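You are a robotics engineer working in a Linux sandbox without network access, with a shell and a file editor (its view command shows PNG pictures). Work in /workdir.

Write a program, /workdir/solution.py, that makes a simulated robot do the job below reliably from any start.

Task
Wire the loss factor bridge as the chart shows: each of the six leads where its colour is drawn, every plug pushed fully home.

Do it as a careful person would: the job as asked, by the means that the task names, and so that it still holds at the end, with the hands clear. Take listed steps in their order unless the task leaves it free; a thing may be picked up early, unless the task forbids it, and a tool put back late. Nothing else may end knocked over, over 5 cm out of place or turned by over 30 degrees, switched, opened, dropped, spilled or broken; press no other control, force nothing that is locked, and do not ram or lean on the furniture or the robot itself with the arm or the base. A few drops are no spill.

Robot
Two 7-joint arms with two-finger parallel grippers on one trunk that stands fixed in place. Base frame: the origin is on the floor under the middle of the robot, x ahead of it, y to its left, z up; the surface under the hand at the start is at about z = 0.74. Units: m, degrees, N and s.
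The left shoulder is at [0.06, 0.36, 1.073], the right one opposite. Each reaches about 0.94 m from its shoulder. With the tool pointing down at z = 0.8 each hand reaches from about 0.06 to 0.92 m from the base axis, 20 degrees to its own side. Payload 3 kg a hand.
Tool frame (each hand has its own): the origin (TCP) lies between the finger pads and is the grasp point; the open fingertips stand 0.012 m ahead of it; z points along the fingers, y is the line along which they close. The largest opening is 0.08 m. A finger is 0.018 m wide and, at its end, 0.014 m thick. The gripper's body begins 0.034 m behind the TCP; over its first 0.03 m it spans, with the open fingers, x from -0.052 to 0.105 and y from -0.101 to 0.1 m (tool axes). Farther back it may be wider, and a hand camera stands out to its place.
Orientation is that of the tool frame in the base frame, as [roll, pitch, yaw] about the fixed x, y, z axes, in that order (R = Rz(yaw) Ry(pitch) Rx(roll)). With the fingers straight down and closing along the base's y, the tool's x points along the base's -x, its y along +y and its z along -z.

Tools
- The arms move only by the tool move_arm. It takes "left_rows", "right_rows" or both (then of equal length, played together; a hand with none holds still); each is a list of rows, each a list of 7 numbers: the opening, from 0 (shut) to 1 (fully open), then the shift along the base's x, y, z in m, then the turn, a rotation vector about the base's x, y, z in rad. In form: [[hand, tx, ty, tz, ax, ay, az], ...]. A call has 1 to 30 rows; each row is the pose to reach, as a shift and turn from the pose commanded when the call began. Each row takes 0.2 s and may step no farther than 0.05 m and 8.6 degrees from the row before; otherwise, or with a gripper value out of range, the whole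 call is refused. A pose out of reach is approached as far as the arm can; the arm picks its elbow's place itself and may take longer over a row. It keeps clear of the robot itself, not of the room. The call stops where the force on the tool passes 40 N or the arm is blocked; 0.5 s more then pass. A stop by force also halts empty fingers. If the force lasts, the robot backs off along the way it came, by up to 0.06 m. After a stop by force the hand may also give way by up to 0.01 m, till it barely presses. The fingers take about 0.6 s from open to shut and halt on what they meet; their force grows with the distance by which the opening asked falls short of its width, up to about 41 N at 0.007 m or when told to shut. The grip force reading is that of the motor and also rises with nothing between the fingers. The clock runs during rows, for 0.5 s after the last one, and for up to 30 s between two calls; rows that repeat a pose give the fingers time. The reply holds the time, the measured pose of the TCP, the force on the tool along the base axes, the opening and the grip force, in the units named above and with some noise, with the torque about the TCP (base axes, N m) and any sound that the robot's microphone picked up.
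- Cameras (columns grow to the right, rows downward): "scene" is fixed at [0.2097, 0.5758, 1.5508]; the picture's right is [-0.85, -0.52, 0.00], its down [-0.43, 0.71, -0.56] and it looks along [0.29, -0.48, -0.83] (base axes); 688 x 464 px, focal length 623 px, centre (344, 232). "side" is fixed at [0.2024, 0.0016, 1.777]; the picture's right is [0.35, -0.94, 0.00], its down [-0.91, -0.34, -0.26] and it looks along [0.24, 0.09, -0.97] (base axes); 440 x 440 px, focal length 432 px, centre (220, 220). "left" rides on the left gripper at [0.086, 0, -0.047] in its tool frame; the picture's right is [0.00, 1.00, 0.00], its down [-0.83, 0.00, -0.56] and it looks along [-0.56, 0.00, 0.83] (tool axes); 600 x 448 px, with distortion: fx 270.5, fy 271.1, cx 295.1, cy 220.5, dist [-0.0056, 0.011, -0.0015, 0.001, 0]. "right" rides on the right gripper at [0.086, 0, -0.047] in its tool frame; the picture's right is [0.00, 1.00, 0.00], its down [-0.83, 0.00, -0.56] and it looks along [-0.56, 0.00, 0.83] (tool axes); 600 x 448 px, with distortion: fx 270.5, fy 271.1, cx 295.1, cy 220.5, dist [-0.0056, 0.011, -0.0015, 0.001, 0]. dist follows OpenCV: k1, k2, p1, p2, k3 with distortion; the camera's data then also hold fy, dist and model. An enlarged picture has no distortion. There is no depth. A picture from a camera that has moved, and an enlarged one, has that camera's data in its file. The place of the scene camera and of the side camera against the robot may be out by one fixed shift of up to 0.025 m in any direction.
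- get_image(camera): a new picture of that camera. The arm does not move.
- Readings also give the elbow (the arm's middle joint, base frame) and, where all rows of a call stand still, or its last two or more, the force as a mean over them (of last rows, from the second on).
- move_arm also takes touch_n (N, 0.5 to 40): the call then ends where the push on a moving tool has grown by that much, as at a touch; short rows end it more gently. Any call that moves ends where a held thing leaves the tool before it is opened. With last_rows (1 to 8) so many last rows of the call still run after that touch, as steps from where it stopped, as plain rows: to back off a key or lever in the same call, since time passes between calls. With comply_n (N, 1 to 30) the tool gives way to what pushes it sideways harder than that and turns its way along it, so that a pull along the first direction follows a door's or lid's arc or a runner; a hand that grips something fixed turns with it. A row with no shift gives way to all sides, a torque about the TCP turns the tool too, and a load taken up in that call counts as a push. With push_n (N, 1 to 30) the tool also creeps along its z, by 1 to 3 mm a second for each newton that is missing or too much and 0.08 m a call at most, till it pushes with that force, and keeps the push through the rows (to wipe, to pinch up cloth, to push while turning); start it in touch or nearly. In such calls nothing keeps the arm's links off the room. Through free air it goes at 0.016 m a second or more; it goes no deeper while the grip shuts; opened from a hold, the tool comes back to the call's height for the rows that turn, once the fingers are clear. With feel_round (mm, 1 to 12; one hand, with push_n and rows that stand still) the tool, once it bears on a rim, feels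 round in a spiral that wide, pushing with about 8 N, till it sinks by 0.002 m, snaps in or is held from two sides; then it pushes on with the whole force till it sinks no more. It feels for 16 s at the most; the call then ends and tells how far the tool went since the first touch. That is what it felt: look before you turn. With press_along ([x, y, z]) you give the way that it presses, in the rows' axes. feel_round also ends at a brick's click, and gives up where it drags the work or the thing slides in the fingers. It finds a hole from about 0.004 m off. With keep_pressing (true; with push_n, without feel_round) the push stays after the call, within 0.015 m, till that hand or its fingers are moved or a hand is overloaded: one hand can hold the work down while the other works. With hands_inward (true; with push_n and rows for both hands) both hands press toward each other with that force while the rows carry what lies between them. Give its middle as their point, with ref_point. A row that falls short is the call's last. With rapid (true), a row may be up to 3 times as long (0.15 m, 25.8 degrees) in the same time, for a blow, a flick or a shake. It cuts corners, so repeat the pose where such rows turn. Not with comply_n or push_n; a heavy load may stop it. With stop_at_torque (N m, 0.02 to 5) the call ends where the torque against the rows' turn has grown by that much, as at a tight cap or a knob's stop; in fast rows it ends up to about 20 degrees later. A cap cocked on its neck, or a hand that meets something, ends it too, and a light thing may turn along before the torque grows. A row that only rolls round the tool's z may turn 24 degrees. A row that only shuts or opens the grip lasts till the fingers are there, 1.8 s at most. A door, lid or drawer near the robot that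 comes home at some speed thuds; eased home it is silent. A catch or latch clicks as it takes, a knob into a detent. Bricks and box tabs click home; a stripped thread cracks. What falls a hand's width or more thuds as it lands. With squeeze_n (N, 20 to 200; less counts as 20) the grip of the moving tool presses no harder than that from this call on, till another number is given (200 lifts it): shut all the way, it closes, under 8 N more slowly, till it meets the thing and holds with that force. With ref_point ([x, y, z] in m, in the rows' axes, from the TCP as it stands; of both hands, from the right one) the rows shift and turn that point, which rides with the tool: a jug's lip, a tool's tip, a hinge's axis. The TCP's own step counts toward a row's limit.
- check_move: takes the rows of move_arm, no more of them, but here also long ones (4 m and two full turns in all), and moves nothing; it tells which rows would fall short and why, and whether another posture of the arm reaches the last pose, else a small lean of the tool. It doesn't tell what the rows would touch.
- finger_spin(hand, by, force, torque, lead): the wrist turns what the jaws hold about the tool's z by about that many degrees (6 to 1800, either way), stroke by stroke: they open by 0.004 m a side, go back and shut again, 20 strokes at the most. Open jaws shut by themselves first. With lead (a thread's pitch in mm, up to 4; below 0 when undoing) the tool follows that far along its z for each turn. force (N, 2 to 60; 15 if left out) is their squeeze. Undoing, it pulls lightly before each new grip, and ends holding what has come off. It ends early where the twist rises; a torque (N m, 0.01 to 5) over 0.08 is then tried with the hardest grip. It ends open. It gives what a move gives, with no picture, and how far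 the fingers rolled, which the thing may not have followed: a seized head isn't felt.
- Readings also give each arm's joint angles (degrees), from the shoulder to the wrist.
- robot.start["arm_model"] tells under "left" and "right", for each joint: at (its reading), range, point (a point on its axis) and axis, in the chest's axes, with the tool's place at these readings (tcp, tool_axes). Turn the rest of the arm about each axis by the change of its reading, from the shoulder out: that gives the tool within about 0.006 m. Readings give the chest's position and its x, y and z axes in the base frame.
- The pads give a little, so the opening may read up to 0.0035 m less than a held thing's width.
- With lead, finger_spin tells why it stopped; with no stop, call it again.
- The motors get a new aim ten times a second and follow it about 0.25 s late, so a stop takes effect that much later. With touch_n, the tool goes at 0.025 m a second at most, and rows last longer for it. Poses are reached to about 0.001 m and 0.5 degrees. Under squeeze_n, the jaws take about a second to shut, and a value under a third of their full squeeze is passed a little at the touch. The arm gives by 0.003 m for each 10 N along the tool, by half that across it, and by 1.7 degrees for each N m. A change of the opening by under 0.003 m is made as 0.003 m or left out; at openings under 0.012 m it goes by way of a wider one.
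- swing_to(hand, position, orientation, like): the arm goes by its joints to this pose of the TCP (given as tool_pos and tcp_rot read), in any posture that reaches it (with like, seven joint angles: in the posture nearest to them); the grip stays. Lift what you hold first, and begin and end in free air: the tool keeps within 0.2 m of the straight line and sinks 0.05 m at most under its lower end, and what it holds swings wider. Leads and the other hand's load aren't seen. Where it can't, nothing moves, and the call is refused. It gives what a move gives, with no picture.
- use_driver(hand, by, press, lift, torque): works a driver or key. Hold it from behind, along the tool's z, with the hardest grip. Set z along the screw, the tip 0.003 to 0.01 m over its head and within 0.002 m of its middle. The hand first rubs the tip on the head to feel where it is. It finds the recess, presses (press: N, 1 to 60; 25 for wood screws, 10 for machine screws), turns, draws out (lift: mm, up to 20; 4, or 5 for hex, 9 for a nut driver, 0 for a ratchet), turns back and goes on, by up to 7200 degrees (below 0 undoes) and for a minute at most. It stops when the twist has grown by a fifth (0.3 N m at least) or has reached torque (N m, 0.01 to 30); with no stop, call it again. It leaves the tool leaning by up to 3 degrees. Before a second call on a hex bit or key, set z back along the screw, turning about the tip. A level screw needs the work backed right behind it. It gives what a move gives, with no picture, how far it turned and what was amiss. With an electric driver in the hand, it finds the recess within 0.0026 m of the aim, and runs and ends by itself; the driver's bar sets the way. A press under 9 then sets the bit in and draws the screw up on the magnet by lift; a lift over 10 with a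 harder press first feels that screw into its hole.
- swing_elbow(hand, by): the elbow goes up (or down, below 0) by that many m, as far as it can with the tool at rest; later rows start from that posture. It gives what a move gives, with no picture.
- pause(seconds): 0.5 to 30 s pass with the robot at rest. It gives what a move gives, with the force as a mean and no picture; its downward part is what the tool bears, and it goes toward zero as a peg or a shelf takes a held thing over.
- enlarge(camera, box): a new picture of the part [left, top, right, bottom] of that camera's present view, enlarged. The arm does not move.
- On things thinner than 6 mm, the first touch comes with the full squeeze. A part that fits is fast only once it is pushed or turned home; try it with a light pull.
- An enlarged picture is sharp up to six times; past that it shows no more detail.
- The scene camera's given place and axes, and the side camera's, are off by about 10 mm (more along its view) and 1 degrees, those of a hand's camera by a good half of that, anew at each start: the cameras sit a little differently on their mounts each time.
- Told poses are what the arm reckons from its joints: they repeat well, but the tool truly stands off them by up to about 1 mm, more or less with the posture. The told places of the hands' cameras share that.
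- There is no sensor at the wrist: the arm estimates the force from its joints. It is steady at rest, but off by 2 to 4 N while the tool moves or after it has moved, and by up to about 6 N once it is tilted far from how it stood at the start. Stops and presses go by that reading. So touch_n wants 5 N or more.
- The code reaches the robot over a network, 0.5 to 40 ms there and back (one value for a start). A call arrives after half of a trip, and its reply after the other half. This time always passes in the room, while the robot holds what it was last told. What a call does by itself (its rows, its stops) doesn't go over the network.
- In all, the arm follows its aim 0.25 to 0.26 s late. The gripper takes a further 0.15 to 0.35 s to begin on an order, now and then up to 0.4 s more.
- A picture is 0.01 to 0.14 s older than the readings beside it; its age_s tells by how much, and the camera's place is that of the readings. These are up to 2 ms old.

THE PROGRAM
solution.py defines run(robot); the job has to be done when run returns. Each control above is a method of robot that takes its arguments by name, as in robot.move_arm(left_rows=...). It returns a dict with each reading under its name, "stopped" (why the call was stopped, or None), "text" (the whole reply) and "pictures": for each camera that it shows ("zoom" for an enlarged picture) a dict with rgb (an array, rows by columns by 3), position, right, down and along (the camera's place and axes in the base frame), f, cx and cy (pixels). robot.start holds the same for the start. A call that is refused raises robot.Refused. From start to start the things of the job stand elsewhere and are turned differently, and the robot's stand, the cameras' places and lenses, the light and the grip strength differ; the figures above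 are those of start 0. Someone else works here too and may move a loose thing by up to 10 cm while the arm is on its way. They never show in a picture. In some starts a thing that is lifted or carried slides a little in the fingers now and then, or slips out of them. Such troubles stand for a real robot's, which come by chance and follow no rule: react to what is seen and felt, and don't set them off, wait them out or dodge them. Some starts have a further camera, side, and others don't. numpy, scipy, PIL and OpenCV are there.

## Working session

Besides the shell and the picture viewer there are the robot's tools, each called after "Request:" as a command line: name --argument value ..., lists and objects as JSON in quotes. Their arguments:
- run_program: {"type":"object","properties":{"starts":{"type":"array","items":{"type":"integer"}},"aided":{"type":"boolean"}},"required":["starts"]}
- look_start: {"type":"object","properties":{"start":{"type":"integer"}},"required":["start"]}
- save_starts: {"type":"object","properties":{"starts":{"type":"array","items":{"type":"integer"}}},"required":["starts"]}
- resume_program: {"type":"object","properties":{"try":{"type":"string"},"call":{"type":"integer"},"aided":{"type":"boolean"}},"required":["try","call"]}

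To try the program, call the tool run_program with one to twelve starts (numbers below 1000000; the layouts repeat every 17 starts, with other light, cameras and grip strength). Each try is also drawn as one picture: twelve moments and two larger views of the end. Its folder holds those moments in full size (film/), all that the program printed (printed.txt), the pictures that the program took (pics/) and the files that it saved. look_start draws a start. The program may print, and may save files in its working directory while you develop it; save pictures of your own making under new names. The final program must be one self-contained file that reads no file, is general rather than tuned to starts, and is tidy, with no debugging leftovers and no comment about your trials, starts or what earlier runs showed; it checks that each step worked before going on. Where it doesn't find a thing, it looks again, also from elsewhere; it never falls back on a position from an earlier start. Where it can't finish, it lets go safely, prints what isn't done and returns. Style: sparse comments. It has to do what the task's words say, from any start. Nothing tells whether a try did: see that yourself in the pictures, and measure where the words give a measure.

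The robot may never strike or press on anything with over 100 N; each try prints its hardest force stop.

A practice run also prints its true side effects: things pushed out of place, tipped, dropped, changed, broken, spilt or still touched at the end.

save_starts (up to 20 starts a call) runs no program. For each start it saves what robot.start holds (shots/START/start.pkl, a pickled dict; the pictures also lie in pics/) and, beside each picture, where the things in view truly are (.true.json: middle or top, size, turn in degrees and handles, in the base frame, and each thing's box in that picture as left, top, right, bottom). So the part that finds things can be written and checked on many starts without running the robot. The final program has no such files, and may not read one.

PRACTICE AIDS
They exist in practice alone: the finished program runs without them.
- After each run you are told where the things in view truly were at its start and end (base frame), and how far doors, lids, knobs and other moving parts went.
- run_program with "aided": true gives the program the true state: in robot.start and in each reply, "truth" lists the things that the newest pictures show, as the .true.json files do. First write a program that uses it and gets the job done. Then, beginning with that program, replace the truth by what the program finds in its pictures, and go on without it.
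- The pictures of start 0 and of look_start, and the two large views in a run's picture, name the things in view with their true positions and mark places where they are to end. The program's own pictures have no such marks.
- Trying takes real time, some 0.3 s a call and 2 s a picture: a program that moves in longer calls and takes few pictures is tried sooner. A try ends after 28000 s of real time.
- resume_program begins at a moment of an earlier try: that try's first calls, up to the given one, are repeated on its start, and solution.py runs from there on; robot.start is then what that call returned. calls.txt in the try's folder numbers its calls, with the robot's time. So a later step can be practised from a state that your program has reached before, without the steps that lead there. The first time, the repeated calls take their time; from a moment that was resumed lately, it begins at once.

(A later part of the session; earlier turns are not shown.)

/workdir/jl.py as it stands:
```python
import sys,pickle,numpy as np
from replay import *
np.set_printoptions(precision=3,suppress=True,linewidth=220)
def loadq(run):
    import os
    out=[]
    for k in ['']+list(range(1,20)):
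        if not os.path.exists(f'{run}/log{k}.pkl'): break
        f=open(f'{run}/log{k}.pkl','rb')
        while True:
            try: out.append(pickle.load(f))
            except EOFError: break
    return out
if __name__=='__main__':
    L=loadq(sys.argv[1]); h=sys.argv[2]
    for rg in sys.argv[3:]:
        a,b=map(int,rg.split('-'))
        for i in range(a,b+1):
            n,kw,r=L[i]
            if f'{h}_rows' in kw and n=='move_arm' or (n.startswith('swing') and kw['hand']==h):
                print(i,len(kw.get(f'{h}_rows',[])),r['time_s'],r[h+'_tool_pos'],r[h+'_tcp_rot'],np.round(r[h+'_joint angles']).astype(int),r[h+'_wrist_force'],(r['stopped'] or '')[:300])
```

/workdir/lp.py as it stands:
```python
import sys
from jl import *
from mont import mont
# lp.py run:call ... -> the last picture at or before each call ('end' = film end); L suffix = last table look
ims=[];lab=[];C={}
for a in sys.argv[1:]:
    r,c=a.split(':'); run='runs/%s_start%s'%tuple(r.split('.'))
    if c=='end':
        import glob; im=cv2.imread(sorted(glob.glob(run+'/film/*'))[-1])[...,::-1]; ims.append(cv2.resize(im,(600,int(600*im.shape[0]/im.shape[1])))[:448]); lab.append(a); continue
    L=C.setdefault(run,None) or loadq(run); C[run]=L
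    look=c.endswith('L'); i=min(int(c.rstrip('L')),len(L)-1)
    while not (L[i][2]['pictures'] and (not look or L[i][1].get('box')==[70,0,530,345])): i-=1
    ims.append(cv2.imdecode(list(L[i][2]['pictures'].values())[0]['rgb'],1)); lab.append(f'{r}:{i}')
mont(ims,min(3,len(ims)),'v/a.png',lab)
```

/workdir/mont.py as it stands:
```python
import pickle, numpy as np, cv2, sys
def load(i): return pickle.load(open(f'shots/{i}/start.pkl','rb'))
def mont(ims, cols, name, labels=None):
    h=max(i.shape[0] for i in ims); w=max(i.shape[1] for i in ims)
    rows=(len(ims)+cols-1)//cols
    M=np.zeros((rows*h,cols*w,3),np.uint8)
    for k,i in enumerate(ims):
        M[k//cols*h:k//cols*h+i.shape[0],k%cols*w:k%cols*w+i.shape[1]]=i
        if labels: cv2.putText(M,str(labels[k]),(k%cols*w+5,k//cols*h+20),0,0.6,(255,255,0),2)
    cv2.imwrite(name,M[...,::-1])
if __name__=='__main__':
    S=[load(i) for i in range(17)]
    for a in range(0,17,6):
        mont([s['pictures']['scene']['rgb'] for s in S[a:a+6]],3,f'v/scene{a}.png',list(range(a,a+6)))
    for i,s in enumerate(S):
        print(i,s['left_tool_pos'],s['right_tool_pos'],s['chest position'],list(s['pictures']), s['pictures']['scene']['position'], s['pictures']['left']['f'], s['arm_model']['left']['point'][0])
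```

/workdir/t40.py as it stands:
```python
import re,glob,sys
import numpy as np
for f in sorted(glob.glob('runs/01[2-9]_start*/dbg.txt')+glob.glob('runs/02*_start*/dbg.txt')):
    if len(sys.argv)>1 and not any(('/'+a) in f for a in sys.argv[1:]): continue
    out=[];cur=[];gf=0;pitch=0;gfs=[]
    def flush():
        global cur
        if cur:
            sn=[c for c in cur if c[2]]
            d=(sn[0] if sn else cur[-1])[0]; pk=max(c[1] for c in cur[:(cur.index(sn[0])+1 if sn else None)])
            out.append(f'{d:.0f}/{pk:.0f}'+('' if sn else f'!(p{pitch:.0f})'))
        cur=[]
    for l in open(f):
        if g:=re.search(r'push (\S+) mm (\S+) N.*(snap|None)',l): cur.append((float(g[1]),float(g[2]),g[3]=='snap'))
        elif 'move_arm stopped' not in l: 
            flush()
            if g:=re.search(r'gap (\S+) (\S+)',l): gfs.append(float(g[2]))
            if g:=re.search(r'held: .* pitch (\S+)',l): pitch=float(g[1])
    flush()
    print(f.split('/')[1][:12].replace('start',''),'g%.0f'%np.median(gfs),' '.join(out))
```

Request:
run_program --starts '[34,36,38,39,58,44,45,46,47,50,37,65]'

```text
start 34: the program ran to its end; ended at 1191 s after 918 calls; force stops 0; side effects: none; picture: runs/019_start34/film.png
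truly, at the start (base frame, m): yellow test lead middle [0.393, 0.399, 0.743]; yellow test plug middle [0.536, 0.4, 0.748], turned -103.0 degrees; yellow test plug middle [0.521, 0.336, 0.748], turned -103.0 degrees; red test lead middle [0.433, 0.141, 0.743]; red test plug middle [0.549, 0.226, 0.748], turned -67.0 degrees; red test plug middle [0.575, 0.165, 0.748], turned -67.0 degrees; black test lead middle [0.371, 0.09, 0.744]; black test plug middle [0.512, 0.118, 0.748], turned -92.0 degrees; black test plug middle [0.51, 0.052, 0.748], turned -92.0 degrees; green test lead middle [0.371, -0.104, 0.743]; green test plug middle [0.498, -0.037, 0.748], turned -76.0 degrees; green test plug middle [0.514, -0.101, 0.748], turned -76.0 degrees; red test lead middle [0.407, -0.256, 0.743]; red test plug middle [0.523, -0.173, 0.748], turned -68.0 degrees; red test plug middle [0.548, -0.234, 0.748], turned -68.0 degrees; blue test lead middle [0.477, -0.404, 0.743]
truly, at the end (base frame, m): yellow test lead middle [0.477, -0.204, 0.756]; yellow test plug middle [0.611, -0.144, 0.78], turned -89.0 degrees; yellow test plug middle [0.611, -0.27, 0.78], turned -90.0 degrees; red test lead middle [0.478, 0.217, 0.755]; red test plug middle [0.611, 0.302, 0.78], turned -90.0 degrees; red test plug middle [0.611, 0.147, 0.78], turned -90.0 degrees; black test lead middle [0.486, 0.099, 0.756]; black test plug middle [0.611, 0.218, 0.78], turned -90.0 degrees; black test plug middle [0.611, -0.017, 0.78], turned -90.0 degrees; green test lead middle [0.478, -0.02, 0.756]; green test plug middle [0.611, 0.059, 0.78], turned -90.0 degrees; green test plug middle [0.611, -0.101, 0.78], turned -90.0 degrees; red test lead middle [0.503, -0.059, 0.761]; red test plug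 middle [0.611, 0.103, 0.78], turned -89.0 degrees; red test plug middle [0.611, -0.224, 0.78], turned -91.0 degrees; blue test lead middle [0.501, 0.097, 0.761]
[774] the yellow lead was not gripped well
[918] All six leads are wired.

start 36: the program ran to its end; ended at 1391 s after 1040 calls; force stops 0; side effects: none; picture: runs/019_start36/film.png
truly, at the start (base frame, m): yellow test lead middle [0.324, 0.406, 0.743]; yellow test plug middle [0.467, 0.402, 0.748], turned -105.0 degrees; yellow test plug middle [0.45, 0.339, 0.748], turned -104.0 degrees; red test lead middle [0.447, 0.29, 0.743]; red test plug middle [0.584, 0.333, 0.748], turned -86.0 degrees; red test plug middle [0.589, 0.267, 0.748], turned -86.0 degrees; black test lead middle [0.402, 0.107, 0.743]; black test plug middle [0.522, 0.191, 0.748], turned -71.0 degrees; black test plug middle [0.54, 0.125, 0.748], turned -65.0 degrees; green test lead middle [0.432, 0.077, 0.744]; green test plug middle [0.576, 0.082, 0.748], turned -101.0 degrees; green test plug middle [0.562, 0.016, 0.748], turned -104.0 degrees; red test lead middle [0.365, -0.162, 0.743]; red test plug middle [0.489, -0.091, 0.748], turned -73.0 degrees; red test plug middle [0.508, -0.154, 0.748], turned -73.0 degrees; blue test lead middle [0.332, -0.261, 0.743]
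truly, at the end (base frame, m): yellow test lead middle [0.476, -0.153, 0.757]; yellow test plug middle [0.611, -0.093, 0.78], turned -90.0 degrees; yellow test plug middle [0.611, -0.22, 0.78], turned -90.0 degrees; red test lead middle [0.479, 0.27, 0.755]; red test plug middle [0.611, 0.352, 0.78], turned -90.0 degrees; red test plug middle [0.611, 0.197, 0.78], turned -90.0 degrees; black test lead middle [0.489, 0.146, 0.755]; black test plug middle [0.611, 0.268, 0.78], turned -90.0 degrees; black test plug middle [0.611, 0.033, 0.78], turned -90.0 degrees; green test lead middle [0.478, 0.026, 0.755]; green test plug middle [0.611, 0.109, 0.78], turned -90.0 degrees; green test plug middle [0.611, -0.051, 0.78], turned -90.0 degrees; red test lead middle [0.504, -0.009, 0.761]; red test plug middle [0.611, 0.153, 0.78], turned -90.0 degrees; red test plug middle [0.611, -0.174, 0.78], turned -90.0 degrees; blue test lead middle [0.502, 0.146, 0.76]
[1040] All six leads are wired.

start 38: the program ran to its end; ended at 2434 s after 1891 calls; force stops 0; side effects: none; picture: runs/019_start38/film.png
truly, at the start (base frame, m): yellow test lead middle [0.504, 0.42, 0.743]; yellow test plug middle [0.646, 0.438, 0.748], turned -96.0 degrees; yellow test plug middle [0.639, 0.373, 0.748], turned -96.0 degrees; red test lead middle [0.407, 0.169, 0.743]; red test plug middle [0.551, 0.191, 0.748], turned -94.0 degrees; red test plug middle [0.541, 0.124, 0.748], turned -89.0 degrees; black test lead middle [0.51, 0.148, 0.744]; black test plug middle [0.653, 0.14, 0.748], turned -106.0 degrees; black test plug middle [0.634, 0.077, 0.748], turned -99.0 degrees; green test lead middle [0.474, -0.021, 0.744]; green test plug middle [0.618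, 0.021, 0.748], turned -86.0 degrees; green test plug middle [0.607, -0.035, 0.748], turned -78.0 degrees; red test lead middle [0.525, -0.107, 0.744]; red test plug middle [0.672, -0.1, 0.748], turned -99.0 degrees; red test plug middle [0.652, -0.163, 0.748], turned -92.0 degrees; blue test lead middle [0.425, -0.154, 0.743]
truly, at the end (base frame, m): yellow test lead middle [0.575, -0.153, 0.758]; yellow test plug middle [0.711, -0.093, 0.78], turned -90.0 degrees; yellow test plug middle [0.711, -0.22, 0.78], turned -90.0 degrees; red test lead middle [0.61, 0.195, 0.756]; red test plug middle [0.711, 0.352, 0.78], turned -90.0 degrees; red test plug middle [0.73, 0.075, 0.748], turned -110.0 degrees; black test lead middle [0.598, 0.159, 0.768]; black test plug middle [0.711, 0.268, 0.78], turned -90.0 degrees; black test plug middle [0.711, 0.033, 0.78], turned -90.0 degrees; green test lead middle [0.578, 0.03, 0.756]; green test plug middle [0.711, 0.109, 0.78], turned -90.0 degrees; green test plug middle [0.711, -0.051, 0.78], turned -90.0 degrees; red test lead middle [0.621, 0.014, 0.76]; red test plug middle [0.711, 0.197, 0.78], turned -89.0 degrees; red test plug middle [0.711, -0.174, 0.78], turned -90.0 degrees; blue test lead middle [0.602, 0.149, 0.759]
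[568] the left arm did not get through: stopped in row 3 (left hand): the force on the tool changed by as much as was asked; the commanded pose now lies on the row's line, as far along as the tool got
[638] the red lead was not gripped well
[662] the fingers could not come down round the red lead
[1450] no loose plug can be found and reached
[1485] no loose plug can be found and reached
[1527] no loose plug can be found and reached
[1565] no loose plug can be found and reached
[1610] no loose plug can be found and reached
[1646] no loose plug can be found and reached
[1690] no loose plug can be found and reached
[1726] no loose plug can be found and reached
[1770] no loose plug can be found and reached
[1805] no loose plug can be found and reached
[1849] no loose plug can be found and reached
[1887] no loose plug can be found and reached
[1891] Not done: the red plug of socket 5.

start 39: the program ran to its end; ended at 1227 s after 920 calls; force stops 0; side effects: none; picture: runs/019_start39/film.png
truly, at the start (base frame, m): yellow test lead middle [0.403, 0.393, 0.743]; yellow test plug middle [0.546, 0.399, 0.748], turned -101.0 degrees; yellow test plug middle [0.533, 0.335, 0.748], turned -101.0 degrees; red test lead middle [0.496, 0.256, 0.743]; red test plug middle [0.637, 0.281, 0.748], turned -93.0 degrees; red test plug middle [0.634, 0.215, 0.748], turned -93.0 degrees; black test lead middle [0.41, 0.097, 0.743]; black test plug middle [0.545, 0.145, 0.748], turned -84.0 degrees; black test plug middle [0.553, 0.08, 0.748], turned -84.0 degrees; green test lead middle [0.42, -0.023, 0.743]; green test plug middle [0.555, 0.025, 0.748], turned -84.0 degrees; green test plug middle [0.562, -0.04, 0.748], turned -84.0 degrees; red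 test lead middle [0.418, -0.185, 0.743]; red test plug middle [0.53, -0.096, 0.748], turned -64.0 degrees; red test plug middle [0.558, -0.155, 0.748], turned -66.0 degrees; blue test lead middle [0.565, -0.252, 0.743]
truly, at the end (base frame, m): yellow test lead middle [0.525, -0.161, 0.758]; yellow test plug middle [0.66, -0.094, 0.78], turned -89.0 degrees; yellow test plug middle [0.661, -0.22, 0.78], turned -90.0 degrees; red test lead middle [0.527, 0.276, 0.756]; red test plug middle [0.661, 0.352, 0.78], turned -90.0 degrees; red test plug middle [0.661, 0.197, 0.78], turned -90.0 degrees; black test lead middle [0.535, 0.149, 0.757]; black test plug middle [0.661, 0.268, 0.78], turned -90.0 degrees; black test plug middle [0.661, 0.033, 0.78], turned -90.0 degrees; green test lead middle [0.528, 0.032, 0.755]; green test plug middle [0.661, 0.109, 0.78], turned -90.0 degrees; green test plug middle [0.661, -0.051, 0.78], turned -90.0 degrees; red test lead middle [0.553, -0.009, 0.762]; red test plug middle [0.661, 0.153, 0.78], turned -89.0 degrees; red test plug middle [0.661, -0.174, 0.78], turned -90.0 degrees; blue test lead middle [0.551, 0.148, 0.762]
[920] All six leads are wired.

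start 58: the program ran to its end; ended at 1210 s after 919 calls; force stops 0; side effects: none; picture: runs/019_start58/film.png
truly, at the start (base frame, m): yellow test lead middle [0.477, 0.39, 0.743]; yellow test plug middle [0.616, 0.424, 0.748], turned -90.0 degrees; yellow test plug middle [0.616, 0.358, 0.748], turned -90.0 degrees; red test lead middle [0.441, 0.17, 0.745]; red test plug middle [0.544, 0.271, 0.748], turned -55.0 degrees; red test plug middle [0.579, 0.208, 0.748], turned -64.0 degrees; black test lead middle [0.463, 0.107, 0.743]; black test plug middle [0.616, 0.146, 0.748], turned -78.0 degrees; black test plug middle [0.584, 0.079, 0.748], turned -78.0 degrees; green test lead middle [0.49, 0.009, 0.743]; green test plug middle [0.631, 0.027, 0.748], turned -88.0 degrees; green test plug middle [0.626, -0.038, 0.748], turned -97.0 degrees; red test lead middle [0.454, -0.145, 0.743]; red test plug middle [0.595, -0.119, 0.748], turned -93.0 degrees; red test plug middle [0.592, -0.185, 0.748], turned -93.0 degrees; blue test lead middle [0.554, -0.298, 0.743]
truly, at the end (base frame, m): yellow test lead middle [0.525, -0.16, 0.758]; yellow test plug middle [0.661, -0.094, 0.78], turned -89.0 degrees; yellow test plug middle [0.661, -0.22, 0.78], turned -90.0 degrees; red test lead middle [0.527, 0.276, 0.756]; red test plug middle [0.661, 0.352, 0.78], turned -90.0 degrees; red test plug middle [0.661, 0.197, 0.78], turned -90.0 degrees; black test lead middle [0.535, 0.15, 0.757]; black test plug middle [0.661, 0.268, 0.78], turned -90.0 degrees; black test plug middle [0.661, 0.033, 0.78], turned -90.0 degrees; green test lead middle [0.528, 0.029, 0.755]; green test plug middle [0.661, 0.109, 0.78], turned -90.0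 degrees; green test plug middle [0.661, -0.051, 0.78], turned -90.0 degrees; red test lead middle [0.553, -0.009, 0.761]; red test plug middle [0.661, 0.153, 0.78], turned -89.0 degrees; red test plug middle [0.661, -0.174, 0.78], turned -90.0 degrees; blue test lead middle [0.551, 0.147, 0.762]
[919] All six leads are wired.

start 44: the program ran to its end; ended at 1426 s after 1046 calls; force stops 0; side effects: none; picture: runs/019_start44/film.png
truly, at the start (base frame, m): yellow test lead middle [0.38, 0.196, 0.743]; yellow test plug middle [0.504, 0.268, 0.748], turned -73.0 degrees; yellow test plug middle [0.522, 0.204, 0.748], turned -72.0 degrees; red test lead middle [0.486, 0.215, 0.744]; red test plug middle [0.628, 0.215, 0.748], turned -104.0 degrees; red test plug middle [0.614, 0.15, 0.748], turned -104.0 degrees; black test lead middle [0.351, -0.026, 0.743]; black test plug middle [0.468, 0.032, 0.75], turned 126.0 degrees; black test plug middle [0.492, -0.021, 0.748], turned 86.0 degrees; green test lead middle [0.504, 0.064, 0.743]; green test plug middle [0.638, 0.015, 0.748], turned -123.0 degrees; green test plug middle [0.602, -0.04, 0.748], turned -123.0 degrees; red test lead middle [0.425, -0.149, 0.743]; red test plug middle [0.568, -0.158, 0.748], turned -106.0 degrees; red test plug middle [0.549, -0.221, 0.748], turned -106.0 degrees; blue test lead middle [0.52, -0.39, 0.743]
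truly, at the end (base frame, m): yellow test lead middle [0.526, -0.214, 0.765]; yellow test plug middle [0.661, -0.27, 0.78], turned 90.0 degrees; yellow test plug middle [0.661, -0.143, 0.78], turned 90.0 degrees; red test lead middle [0.528, 0.23, 0.756]; red test plug middle [0.661, 0.302, 0.78], turned -90.0 degrees; red test plug middle [0.661, 0.147, 0.78], turned -90.0 degrees; black test lead middle [0.559, 0.102, 0.761]; black test plug middle [0.661, 0.218, 0.78], turned 91.0 degrees; black test plug middle [0.661, -0.017, 0.78], turned 89.0 degrees; green test lead middle [0.528, -0.023, 0.756]; green test plug middle [0.661, 0.059, 0.78], turned -90.0 degrees; green test plug middle [0.661, -0.101, 0.78], turned -90.0 degrees; red test lead middle [0.554, -0.057, 0.76]; red test plug middle [0.661, 0.103, 0.78], turned -90.0 degrees; red test plug middle [0.661, -0.224, 0.78], turned -90.0 degrees; blue test lead middle [0.551, 0.096, 0.763]
[106] the left arm did not get through: out of reach
[750] the blue plug has slid too far in the fingers
[1046] All six leads are wired.

start 45: the program ran to its end; ended at 1294 s after 964 calls; force stops 0; side effects: none; picture: runs/019_start45/film.png
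truly, at the start (base frame, m): yellow test lead middle [0.373, 0.375, 0.744]; yellow test plug middle [0.513, 0.408, 0.748], turned -90.0 degrees; yellow test plug middle [0.512, 0.341, 0.748], turned -90.0 degrees; red test lead middle [0.433, 0.315, 0.743]; red test plug middle [0.573, 0.285, 0.748], turned -115.0 degrees; red test plug middle [0.545, 0.225, 0.748], turned -115.0 degrees; black test lead middle [0.318, 0.038, 0.743]; black test plug middle [0.458, 0.065, 0.748], turned -92.0 degrees; black test plug middle [0.456, -0.001, 0.748], turned -92.0 degrees; green test lead middle [0.423, -0.035, 0.744]; green test plug middle [0.558, 0.009, 0.748], turned -86.0 degrees; green test plug middle [0.563, -0.057, 0.748], turned -86.0 degrees; red test lead middle [0.427, -0.164, 0.743]; red test plug middle [0.566, -0.128, 0.748], turned -89.0 degrees; red test plug middle [0.567, -0.194, 0.748], turned -89.0 degrees; blue test lead middle [0.391, -0.264, 0.743]
truly, at the end (base frame, m): yellow test lead middle [0.477, -0.152, 0.757]; yellow test plug middle [0.611, -0.093, 0.78], turned -90.0 degrees; yellow test plug middle [0.611, -0.22, 0.78], turned -90.0 degrees; red test lead middle [0.478, 0.268, 0.755]; red test plug middle [0.611, 0.352, 0.78], turned -90.0 degrees; red test plug middle [0.611, 0.197, 0.78], turned -90.0 degrees; black test lead middle [0.485, 0.15, 0.756]; black test plug middle [0.611, 0.268, 0.78], turned -90.0 degrees; black test plug middle [0.611, 0.033, 0.78], turned -90.0 degrees; green test lead middle [0.48, 0.042, 0.755]; green test plug middle [0.611, 0.109, 0.78], turned -90.0 degrees; green test plug middle [0.611, -0.051, 0.78], turned -90.0 degrees; red test lead middle [0.504, -0.009, 0.76]; red test plug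 middle [0.611, 0.153, 0.78], turned -90.0 degrees; red test plug middle [0.611, -0.174, 0.78], turned -90.0 degrees; blue test lead middle [0.501, 0.148, 0.762]
[766] the yellow lead was not gripped well
[780] the yellow lead was not gripped well
[815] the yellow lead was not gripped well
[964] All six leads are wired.

start 46: the program ran to its end; ended at 1222 s after 886 calls; force stops 0; side effects: none; picture: runs/019_start46/film.png
truly, at the start (base frame, m): yellow test lead middle [0.503, 0.28, 0.743]; yellow test plug middle [0.611, 0.374, 0.748], turned -62.0 degrees; yellow test plug middle [0.642, 0.315, 0.748], turned -62.0 degrees; red test lead middle [0.394, 0.121, 0.743]; red test plug middle [0.533, 0.159, 0.748], turned -88.0 degrees; red test plug middle [0.535, 0.093, 0.748], turned -88.0 degrees; black test lead middle [0.262, -0.036, 0.743]; black test plug middle [0.413, -0.023, 0.748], turned -98.0 degrees; black test plug middle [0.385, -0.089, 0.748], turned -93.0 degrees; green test lead middle [0.338, -0.085, 0.743]; green test plug middle [0.482, -0.079, 0.748], turned -100.0 degrees; green test plug middle [0.469, -0.143, 0.748], turned -102.0 degrees; red test lead middle [0.356, -0.205, 0.743]; red test plug middle [0.498, -0.186, 0.748], turned -96.0 degrees; red test plug middle [0.492, -0.252, 0.748], turned -96.0 degrees; blue test lead middle [0.402, -0.502, 0.743]
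truly, at the end (base frame, m): yellow test lead middle [0.425, -0.256, 0.765]; yellow test plug middle [0.561, -0.32, 0.78], turned 90.0 degrees; yellow test plug middle [0.561, -0.193, 0.78], turned 90.0 degrees; red test lead middle [0.427, 0.175, 0.756]; red test plug middle [0.561, 0.252, 0.78], turned -90.0 degrees; red test plug middle [0.561, 0.097, 0.78], turned -90.0 degrees; black test lead middle [0.435, 0.05, 0.757]; black test plug middle [0.561, 0.168, 0.78], turned -90.0 degrees; black test plug middle [0.561, -0.067, 0.78], turned -90.0 degrees; green test lead middle [0.43, -0.06, 0.754]; green test plug middle [0.561, 0.009, 0.78], turned -90.0 degrees; green test plug middle [0.561, -0.151, 0.78], turned -90.0 degrees; red test lead middle [0.455, -0.113, 0.759]; red test plug middle [0.561, 0.053, 0.78], turned -89.0 degrees; red test plug middle [0.561, -0.274, 0.78], turned -90.0 degrees; blue test lead middle [0.451, 0.048, 0.761]
[886] All six leads are wired.

start 47: the program ran to its end; ended at 1349 s after 983 calls; force stops 0; side effects: none; picture: runs/019_start47/film.png
truly, at the start (base frame, m): yellow test lead middle [0.316, 0.458, 0.743]; yellow test plug middle [0.457, 0.453, 0.748], turned -107.0 degrees; yellow test plug middle [0.445, 0.392, 0.748], turned -106.0 degrees; red test lead middle [0.427, 0.398, 0.743]; red test plug middle [0.564, 0.352, 0.748], turned -121.0 degrees; red test plug middle [0.528, 0.297, 0.748], turned -120.0 degrees; black test lead middle [0.427, 0.229, 0.743]; black test plug middle [0.57, 0.237, 0.748], turned -100.0 degrees; black test plug middle [0.558, 0.172, 0.748], turned -100.0 degrees; green test lead middle [0.386, 0.0, 0.743]; green test plug middle [0.512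, 0.067, 0.748], turned -75.0 degrees; green test plug middle [0.529, 0.004, 0.748], turned -75.0 degrees; red test lead middle [0.439, -0.105, 0.744]; red test plug middle [0.57, -0.046, 0.748], turned -79.0 degrees; red test plug middle [0.582, -0.111, 0.748], turned -79.0 degrees; blue test lead middle [0.342, -0.145, 0.743]
truly, at the end (base frame, m): yellow test lead middle [0.475, -0.109, 0.759]; yellow test plug middle [0.611, -0.043, 0.78], turned -89.0 degrees; yellow test plug middle [0.611, -0.17, 0.78], turned -90.0 degrees; red test lead middle [0.477, 0.324, 0.756]; red test plug middle [0.611, 0.402, 0.78], turned -90.0 degrees; red test plug middle [0.611, 0.247, 0.779], turned -90.0 degrees; black test lead middle [0.487, 0.2, 0.755]; black test plug middle [0.611, 0.318, 0.78], turned -90.0 degrees; black test plug middle [0.611, 0.083, 0.78], turned -90.0 degrees; green test lead middle [0.478, 0.081, 0.756]; green test plug middle [0.611, 0.159, 0.78], turned -90.0 degrees; green test plug middle [0.611, -0.001, 0.78], turned -90.0 degrees; red test lead middle [0.504, 0.033, 0.763]; red test plug middle [0.611, 0.203, 0.78], turned -89.0 degrees; red test plug middle [0.611, -0.124, 0.78], turned -90.0 degrees; blue test lead middle [0.506, 0.203, 0.764]
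[547] the right arm did not get through: stopped in row 3 (right hand): the force on the tool changed by as much as was asked; the commanded pose now lies on the row's line, as far along as the tool got
[983] All six leads are wired.

start 50: the program ran to its end; ended at 1205 s after 887 calls; force stops 1, the hardest at 40 N; side effects: none; picture: runs/019_start50/film.png
truly, at the start (base frame, m): yellow test lead middle [0.482, 0.314, 0.743]; yellow test plug middle [0.596, 0.403, 0.748], turned -64.0 degrees; yellow test plug middle [0.62, 0.342, 0.748], turned -64.0 degrees; red test lead middle [0.365, 0.231, 0.744]; red test plug middle [0.507, 0.255, 0.748], turned -95.0 degrees; red test plug middle [0.5, 0.184, 0.748], turned -95.0 degrees; black test lead middle [0.392, 0.116, 0.743]; black test plug middle [0.534, 0.1, 0.748], turned -110.0 degrees; black test plug middle [0.511, 0.038, 0.748], turned -110.0 degrees; green test lead middle [0.389, -0.035, 0.743]; green test plug middle [0.532, -0.026, 0.748], turned -100.0 degrees; green test plug middle [0.521, -0.091, 0.748], turned -100.0 degrees; red test lead middle [0.438, -0.249, 0.744]; red test plug middle [0.555, -0.166, 0.748], turned -68.0 degrees; red test plug middle [0.58, -0.228, 0.748], turned -68.0 degrees; blue test lead middle [0.474, -0.322, 0.744]
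truly, at the end (base frame, m): yellow test lead middle [0.475, -0.208, 0.766]; yellow test plug middle [0.611, -0.27, 0.78], turned 90.0 degrees; yellow test plug middle [0.611, -0.143, 0.78], turned 90.0 degrees; red test lead middle [0.477, 0.226, 0.758]; red test plug middle [0.611, 0.302, 0.78], turned -90.0 degrees; red test plug middle [0.611, 0.147, 0.78], turned -90.0 degrees; black test lead middle [0.485, 0.101, 0.758]; black test plug middle [0.611, 0.218, 0.78], turned -90.0 degrees; black test plug middle [0.611, -0.017, 0.78], turned -90.0 degrees; green test lead middle [0.478, -0.023, 0.755]; green test plug middle [0.611, 0.059, 0.78], turned -90.0 degrees; green test plug middle [0.611, -0.101, 0.78], turned -90.0 degrees; red test lead middle [0.504, -0.061, 0.766]; red test plug middle [0.611, 0.103, 0.78], turned -90.0 degrees; red test plug middle [0.611, -0.224, 0.78], turned -90.0 degrees; blue test lead middle [0.501, 0.107, 0.764]
[769] the yellow plug slipped out of the right hand
[887] All six leads are wired.

start 37: the program ran to its end; ended at 1199 s after 912 calls; force stops 0; side effects: none; picture: runs/019_start37/film.png
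truly, at the start (base frame, m): yellow test lead middle [0.435, 0.385, 0.743]; yellow test plug middle [0.575, 0.415, 0.748], turned -91.0 degrees; yellow test plug middle [0.573, 0.349, 0.748], turned -91.0 degrees; red test lead middle [0.358, 0.298, 0.743]; red test plug middle [0.497, 0.262, 0.748], turned -118.0 degrees; red test plug middle [0.466, 0.204, 0.748], turned -118.0 degrees; black test lead middle [0.429, 0.118, 0.744]; black test plug middle [0.569, 0.155, 0.748], turned -87.0 degrees; black test plug middle [0.569, 0.093, 0.748], turned -89.0 degrees; green test lead middle [0.402, 0.049, 0.744]; green test plug middle [0.541, 0.033, 0.748], turned -107.0 degrees; green test plug middle [0.527, -0.025, 0.748], turned -107.0 degrees; red test lead middle [0.439, -0.092, 0.743]; red test plug middle [0.581, -0.111, 0.748], turned -111.0 degrees; red test plug middle [0.558, -0.173, 0.748], turned -111.0 degrees; blue test lead middle [0.35, -0.281, 0.743]
truly, at the end (base frame, m): yellow test lead middle [0.475, -0.158, 0.758]; yellow test plug middle [0.611, -0.093, 0.78], turned -90.0 degrees; yellow test plug middle [0.611, -0.22, 0.78], turned -90.0 degrees; red test lead middle [0.477, 0.276, 0.756]; red test plug middle [0.611, 0.352, 0.78], turned -90.0 degrees; red test plug middle [0.611, 0.197, 0.78], turned -90.0 degrees; black test lead middle [0.498, 0.121, 0.757]; black test plug middle [0.611, 0.268, 0.78], turned -89.0 degrees; black test plug middle [0.611, 0.033, 0.78], turned -90.0 degrees; green test lead middle [0.495, 0.037, 0.762]; green test plug middle [0.611, -0.051, 0.78], turned -90.0 degrees; green test plug middle [0.611, 0.109, 0.78], turned -90.0 degrees; red test lead middle [0.506, -0.017, 0.76]; red test plug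 middle [0.611, 0.153, 0.78], turned -90.0 degrees; red test plug middle [0.611, -0.174, 0.78], turned -90.0 degrees; blue test lead middle [0.501, 0.148, 0.761]
[912] All six leads are wired.

start 65: the program ran to its end; ended at 1138 s after 862 calls; force stops 0; side effects: none; picture: runs/019_start65/film.png
truly, at the start (base frame, m): yellow test lead middle [0.4, 0.41, 0.743]; yellow test plug middle [0.535, 0.362, 0.748], turned -123.0 degrees; yellow test plug middle [0.499, 0.307, 0.748], turned -123.0 degrees; red test lead middle [0.419, 0.267, 0.743]; red test plug middle [0.558, 0.23, 0.748], turned -118.0 degrees; red test plug middle [0.527, 0.172, 0.748], turned -118.0 degrees; black test lead middle [0.49, 0.012, 0.743]; black test plug middle [0.613, 0.085, 0.748], turned -73.0 degrees; black test plug middle [0.633, 0.022, 0.748], turned -73.0 degrees; green test lead middle [0.48, -0.076, 0.743]; green test plug middle [0.614, -0.026, 0.748], turned -83.0 degrees; green test plug middle [0.622, -0.091, 0.748], turned -83.0 degrees; red test lead middle [0.465, -0.219, 0.743]; red test plug middle [0.606, -0.174, 0.748], turned -83.0 degrees; red test plug middle [0.601, -0.24, 0.748], turned -84.0 degrees; blue test lead middle [0.37, -0.31, 0.743]
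truly, at the end (base frame, m): yellow test lead middle [0.525, -0.207, 0.758]; yellow test plug middle [0.661, -0.143, 0.78], turned -91.0 degrees; yellow test plug middle [0.661, -0.27, 0.78], turned -90.0 degrees; red test lead middle [0.527, 0.226, 0.756]; red test plug middle [0.661, 0.302, 0.78], turned -90.0 degrees; red test plug middle [0.661, 0.147, 0.78], turned -90.0 degrees; black test lead middle [0.535, 0.099, 0.757]; black test plug middle [0.661, 0.218, 0.78], turned -90.0 degrees; black test plug middle [0.661, -0.017, 0.78], turned -90.0 degrees; green test lead middle [0.528, -0.022, 0.755]; green test plug middle [0.661, 0.059, 0.78], turned -90.0 degrees; green test plug middle [0.661, -0.101, 0.78], turned -90.0 degrees; red test lead middle [0.553, -0.058, 0.761]; red test plug middle [0.661, 0.103, 0.78], turned -89.0 degrees; red test plug middle [0.661, -0.224, 0.78], turned -90.0 degrees; blue test lead middle [0.551, 0.097, 0.762]
[862] All six leads are wired.
```

```bash
cd /workdir; python sm.py 019 38 | cut -c1-1100; for s in 34 45 50 47 44 36; do python sm.py 019 $s | cut -c1-900; done;  python t40.py 019 | grep '!'
```

```text
019_start38 63:S9l(-8,37,-5°>-14,42) 85:S11l(-9,31,-5°>-14,34) 112:S7r(-17,-26,-5°>-14,-39) 137:S1r(-16,-19,25°>-14,-32) 166:P0l 217:S2l(-10,9,-65°>-26,10) 246:T3l(-15,7,-35°>-14,15) <0/22/0 c4> <gap2.0> 269:T3l(-18,12,-60°>-18,20) 275:T3l(-18,12,-60°>-16,20) <0/22/0 c4> 281:T3l(-18,12,-60°>-18,20) <0/22/0 c5> <gap2.0> 313:P5l 356:P6l(-80°) sx3 440:P2l(-145°) 498:P8r sx3 [556! cannot shift 4] 560:T3l(-1,-2,-70°>-14,-2) <0/22/0 c5> <gap2.9> [568! the left arm did not get through: stopped in row 3 (left hand): the force on the tool c] [580! cannot shift 4] [588! cannot shift 4] [588! cannot shift 3] 599:T4r(-3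,-21,-35°>-12,-16) <gap2.9> 633:T3l(-2,2,-20°>-16,-3) <0/22/0 c8> <gap0.0> [638! the red lead was not gripped well] 653:T3l(-2,1,-15°>-16,-3) <0/22/0 c13> 659:T3l(-2,1,-15°>-10,-3) <0/22/0 c9> [662! the fingers could not come down round the red lead] 678:P3l sx6 [754! cannot shift 4] 764:P10r sx6 [846! cannot shift 4] 855:S1r(-14,-31,-5°>-10,-6) sx6 [924! cannot shift 4] 934:P7r sx6 [1020! cannot shift 4] 1027:P1l sx6 [1099! cannot shift 4] 1107:S11l(-13,36,-10°>-24,4) sx6 [1162! 
019_start34 64:S9l(-9,38,-15°>-10,44) 86:S11l(-11,32,-15°>-10,36) 110:S2l(-12,10,0°>-22,9) 132:P0l sx3 187:P2l 228:P3l 267:P6l 309:P5l 359:P8r 397:P4r 462:P10r 509:S1r(-3,-36,15°>-12,-6) 540:P7r 595:P1l 643:S11l(-10,36,0°>-13,9) 678:S9l(-12,41,50°>-10,14) 712:P11r 769:P9r(80°) <gap0.0> [774! the yellow lead was not gripped well] 794:P9l(75°) <gap15.6> N=12 [918! All six leads are wired.] real 1655 sim 1190.6
019_start45 64:S9l(-11,34,0°>-12,42) 87:S11l(-12,28,0°>-10,36) 110:P0l 151:P3l 191:P2l 233:P5l 282:P6l(-65°) 346:P4l 399:P10r 441:P8r 504:S1r(-9,-32,-10°>-26,-6) 535:P7r 587:P1l(70°) 637:S11l(-10,36,0°>-13,9) 673:S9l(-12,41,50°>-10,14) 708:P11r 761:P9l(80°) <gap0.0> [766! the yellow lead was not gripped well] 775:P9l(75°) <0/35/-28 c5> <gap0.0> [780! the yellow lead was not gripped well] 810:S9l(-12,14,80°>-20,-16) <0/10/0 c4> <gap0.0> [815! the yellow lead was not gripped well] 846:S9l(-12,14,80°>-20,-16) <0/35/-7 c6> 882:P9r N=12 [964! All six leads are wired.] real 1763 sim 1294.2
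019_start50 62:S9l(-3,39,25°>-10,42) 85:P0l 123:P3l 161:P2l 203:S6l(-12,2,-30°>-14,9) 234:P8r 284:P5l 325:P6l 375:P4r 437:P10r [485! cannot shift 1] 496:S7r(-8,-38,-80°>-14,9) 501:<LIFT> 555:P1l <gap15.5> 611:P7r(-70°) 674:S9l(-9,43,30°>-22,-12) 679:<LIFT> 722:P11r 763:P9r [769! the yellow plug slipped out of the right hand] sx3 800:P9r(95°) N=12 [887! All six leads are wired.] real 1641 sim 1205.0
019_start47 61:S9l(-17,34,-15°>-14,42) 85:S11l(-18,28,-15°>-10,34) 113:S7r(-17,-35,-25°>-10,-39) 138:S1r(-14,-29,-30°>-13,-33) 167:P0l 206:S3l(-10,18,-20°>-16,2) 231:P2l 277:P3l(-70°) 320:S5l(-12,-5,15°>-20,-6) 342:P6l 384:P5l 424:P8l 462:P4l 532:T10r(-5,-23,-40°>-16,-4) <0/10/0 c10> 539:T10r(-5,-23,-40°>-19,-20) <0/22/0 c9> <gap4.6> [547! the right arm did not get through: stopped in row 3 (right hand): the force on the tool] 578:P10r 630:S7l(-19,-27,-50°>-13,9) 635:<LIFT> 681:P1l <gap15.5> 730:P7l(-75°) 786:S11l(-14,36,0°>-13,9) 821:S9l(-15,41,55°>-10,12) 855:P11r 908:P9l(65°) N=12 [983! All six leads are wired.] real 1942 sim 1349.4
019_start44 64:S9l(-17,25,20°>-14,42) 92:T11l(-13,21,-20°>-20,18) <0/10/0 c4> <gap3.0> [106! the left arm did not get through: out of reach] 108:<lost posture left> 119:S2l(-21,2,35°>-10,9) 155:P8r 208:P0l s 255:P3l 304:P2l 346:S5l(-3,0,-15°>-14,6) 398:T6r(-18,-12,-65°>-14,-4) <gap3.0> 440:P6r(-85°) 493:T5l(-12,9,45°>-24,9) <0/22/0 c3> <gap2.7> 522:P4r 590:P5l(100°) 655:P10r(-75°) 704:S1r(-6,-30,35°>-12,-4) 733:P7r [750! the blue plug has slid too far in the fingers] 766:P7r 817:P1l 874:S9l(-18,29,30°>-22,-14) 879:<LIFT> 923:P11r 964:P9r N=12 [1046! All six leads are wired.] real 1973 sim 1425.7
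019_start36 64:S9l(-16,34,-15°>-12,42) 87:S11l(-18,27,-15°>-10,36) 116:S7r(-16,-34,5°>-10,-39) 139:S1r(-16,-28,15°>-12,-32) 164:P0l 206:S6l(-9,6,25°>-13,8) 241:P8r 293:P6l 332:S2l(-11,12,25°>-16,9) 357:P3l 416:P4l 457:P5l 463:T5l(-3,2,17°>-12,2) <gap2.7> 483:P5l 524:T2l(-11,15,60°>-16,10) <gap2.2> 548:P2l(90°) 621:P10r 670:S1r(-12,-32,0°>-13,-6) 701:P7r 754:P1l 804:S11l(-10,36,0°>-14,9) 838:S9l(-12,41,50°>-10,34) 868:S9l(-10,35,15°>-10,14) 905:P11r 958:P9l N=12 [1040! All six leads are wired.] real 1898 sim 1391.0
019_34 g29 13/14 15/18 13/17 14/13 13/18 12/12 13/18 13/7 14/13 14/8 14/8 14/9!(p-5) 22/33!(p-5) 14/20
019_58 g28 14/10 14/17 15/21 14/20 14/21 14/11 13/11 13/9 13/14 14/18 14/12 22/22!(p-2) 14/23
```

```bash
cd /workdir && grep -E "plan|room|PLUG|PULL|SHIFT|search 0|!!" runs/019_start38/dbg.txt | cut -c1-170 | awk '{n=substr($1,2)+0; if(n>=160&&n<=765)print}' | grep -v "cannot shift" | sed 's/stopped in row.*//' | awk '!(/plan/ && p==$4$5$6$7){print} {p=$4$5$6$7}'; python lp.py 019.38:165L 019.38:215L 019.38:244L 019.38:311L 019.38:354L 019.38:438L
```

```text
[162] plan 1.77 [0, 3, 2, 8, 5, 6, 4, 10] {(5, 8): {0, 10, 3, 4}, (4, 10): {8, 5}}
[166] PLUG red [-0.178  0.126] -5 -> 0 left
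[200] plan 1.57 [3, 2, 8, 5, 6, 4, 10] {(5, 8): {10, 3, 4}, (4, 10): {8, 5}}
[210] plan 2.18 [3, 2, 5, 6, 8, 4, 10] {(2, 6): {3}, (5, 8): {10, 3, 4}, (4, 10): {8, 5}}
[210] room 3 2 [(-2.8, [-0.27, 0.11]), (-2.7, [-0.23, 0.11]), (-2.2, [-0.25, 0.12])]
[217] SHIFT 2 black [-0.1    0.092] -65 -> [-0.265  0.105] left
[235] plan 1.46 [3, 2, 5, 6, 8, 4, 10] {(2, 6): {3}, (5, 8): {10, 3, 4}, (4, 10): {8, 5}}
[246] PULL 3 red [-0.148  0.074] -35 -> [-0.145  0.15 ] left
[260] plan 1.16 [3, 2, 5, 6, 8, 4, 10] {(2, 6): {3}, (5, 8): {10, 3, 4}, (4, 10): {8, 5}}
[269] PULL 3 red [-0.183  0.12 ] -60 -> [-0.175  0.195] left
[272] plan 0.99 [3, 2, 5, 6, 8, 4, 10] {(2, 6): {3}, (5, 8): {10, 3, 4}, (4, 10): {8, 5}}
[275] PULL 3 red [-0.183  0.12 ] -60 -> [-0.16   0.195] left
[278] plan 0.98 [3, 2, 5, 6, 8, 4, 10] {(2, 6): {3}, (5, 8): {10, 3, 4}, (4, 10): {8, 5}}
[281] PULL 3 red [-0.183  0.119] -60 -> [-0.175  0.195] left
[295] plan 1.06 [5, 6, 3, 2, 8, 4, 10] {(0, 3): {2, 6}, (2, 6): {3}, (5, 8): {10, 4}, (4, 10): {8, 5}}
[313] PLUG green [-0.11  -0.045] 5 -> 5 left
[344] plan 1.09 [6, 3, 2, 8, 4, 10] {(2, 6): {3}, (5, 8): {10, 4}, (4, 10): {8}}
[356] PLUG black [-0.205  0.124] -80 -> 6 left
[391] plan 0.82 [3, 2, 8, 4, 10] {(0, 3): {2}, (2, 6): {3}, (4, 10): {8}}
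[411] search 0 [('red', [-0.06, -0.17], 1.64), ('red', [-0.08, -0.23], 1.63)]
[428] plan 1.38 [2, 8, 3, 4, 10] {(0, 3): {8}, (4, 10): {8}}
[440] PLUG black [-0.225  0.051] -145 -> 2 left
[480] plan 1.17 [8, 3, 4, 10] {(0, 3): {8}, (4, 10): {8}}
[498] PLUG green [-0.112 -0.107] 0 -> 8 right
[529] plan 0.95 [3, 4, 10] {}
[545] search 0 [('red', [-0.08, -0.23], 1.57), ('red', [-0.03, -0.21], 1.5), ('red', [-0.02, -0.01], 0.8)]
[556] plan 2.55 [3, 4, 10] {}
[556] room 3 4 [(-7.3, [-0.11, -0.16]), (-7.0, [-0.13, -0.15]), (-7.0, [-0.14, -0.16])]
[560] PULL 3 red [-0.012 -0.019] -70 -> [-0.145 -0.015] left
[568] !! the left arm did not get through: 
[571] plan 1.92 [3, 4, 10] {}
[580] room 3 4 [(-7.5, [-0.11, -0.16]), (-7.4, [-0.13, -0.16]), (-7.2, [-0.11, -0.15])]
[588] plan 3.01 [3, 4, 10] {}
[588] room 3 4 [(-7.5, [-0.11, -0.16]), (-7.4, [-0.13, -0.16]), (-7.2, [-0.11, -0.15])]
[599] PULL 4 red [-0.028 -0.209] -35 -> [-0.115 -0.165] right
[613] plan 1.42 [3, 4, 10] {}
[633] PULL 3 red [-0.024  0.021] -20 -> [-0.16 -0.03] left
[638] !! the red lead was not gripped well
[641] plan 1.44 [3, 4, 10] {}
[653] PULL 3 red [-0.017  0.014] -15 -> [-0.16 -0.03] left
[656] plan 0.98 [3, 4, 10] {}
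[659] PULL 3 red [-0.017  0.014] -15 -> [-0.1  -0.03] left
[662] !! the fingers could not come down round the red lead
[665] plan 0.98 [3, 4, 10] {}
[678] PLUG red [-0.113 -0.167] -45 -> 3 left
[710] plan -0.05 [4, 10] {}
[722] search 0 [('red', [-0.1, -0.21], 1.63), ('red', [-0.02, 0.01], 0.8)]
[754] plan 1.45 [4, 10] {}
[764] PLUG red [-0.103 -0.206] -60 -> 10 right
```

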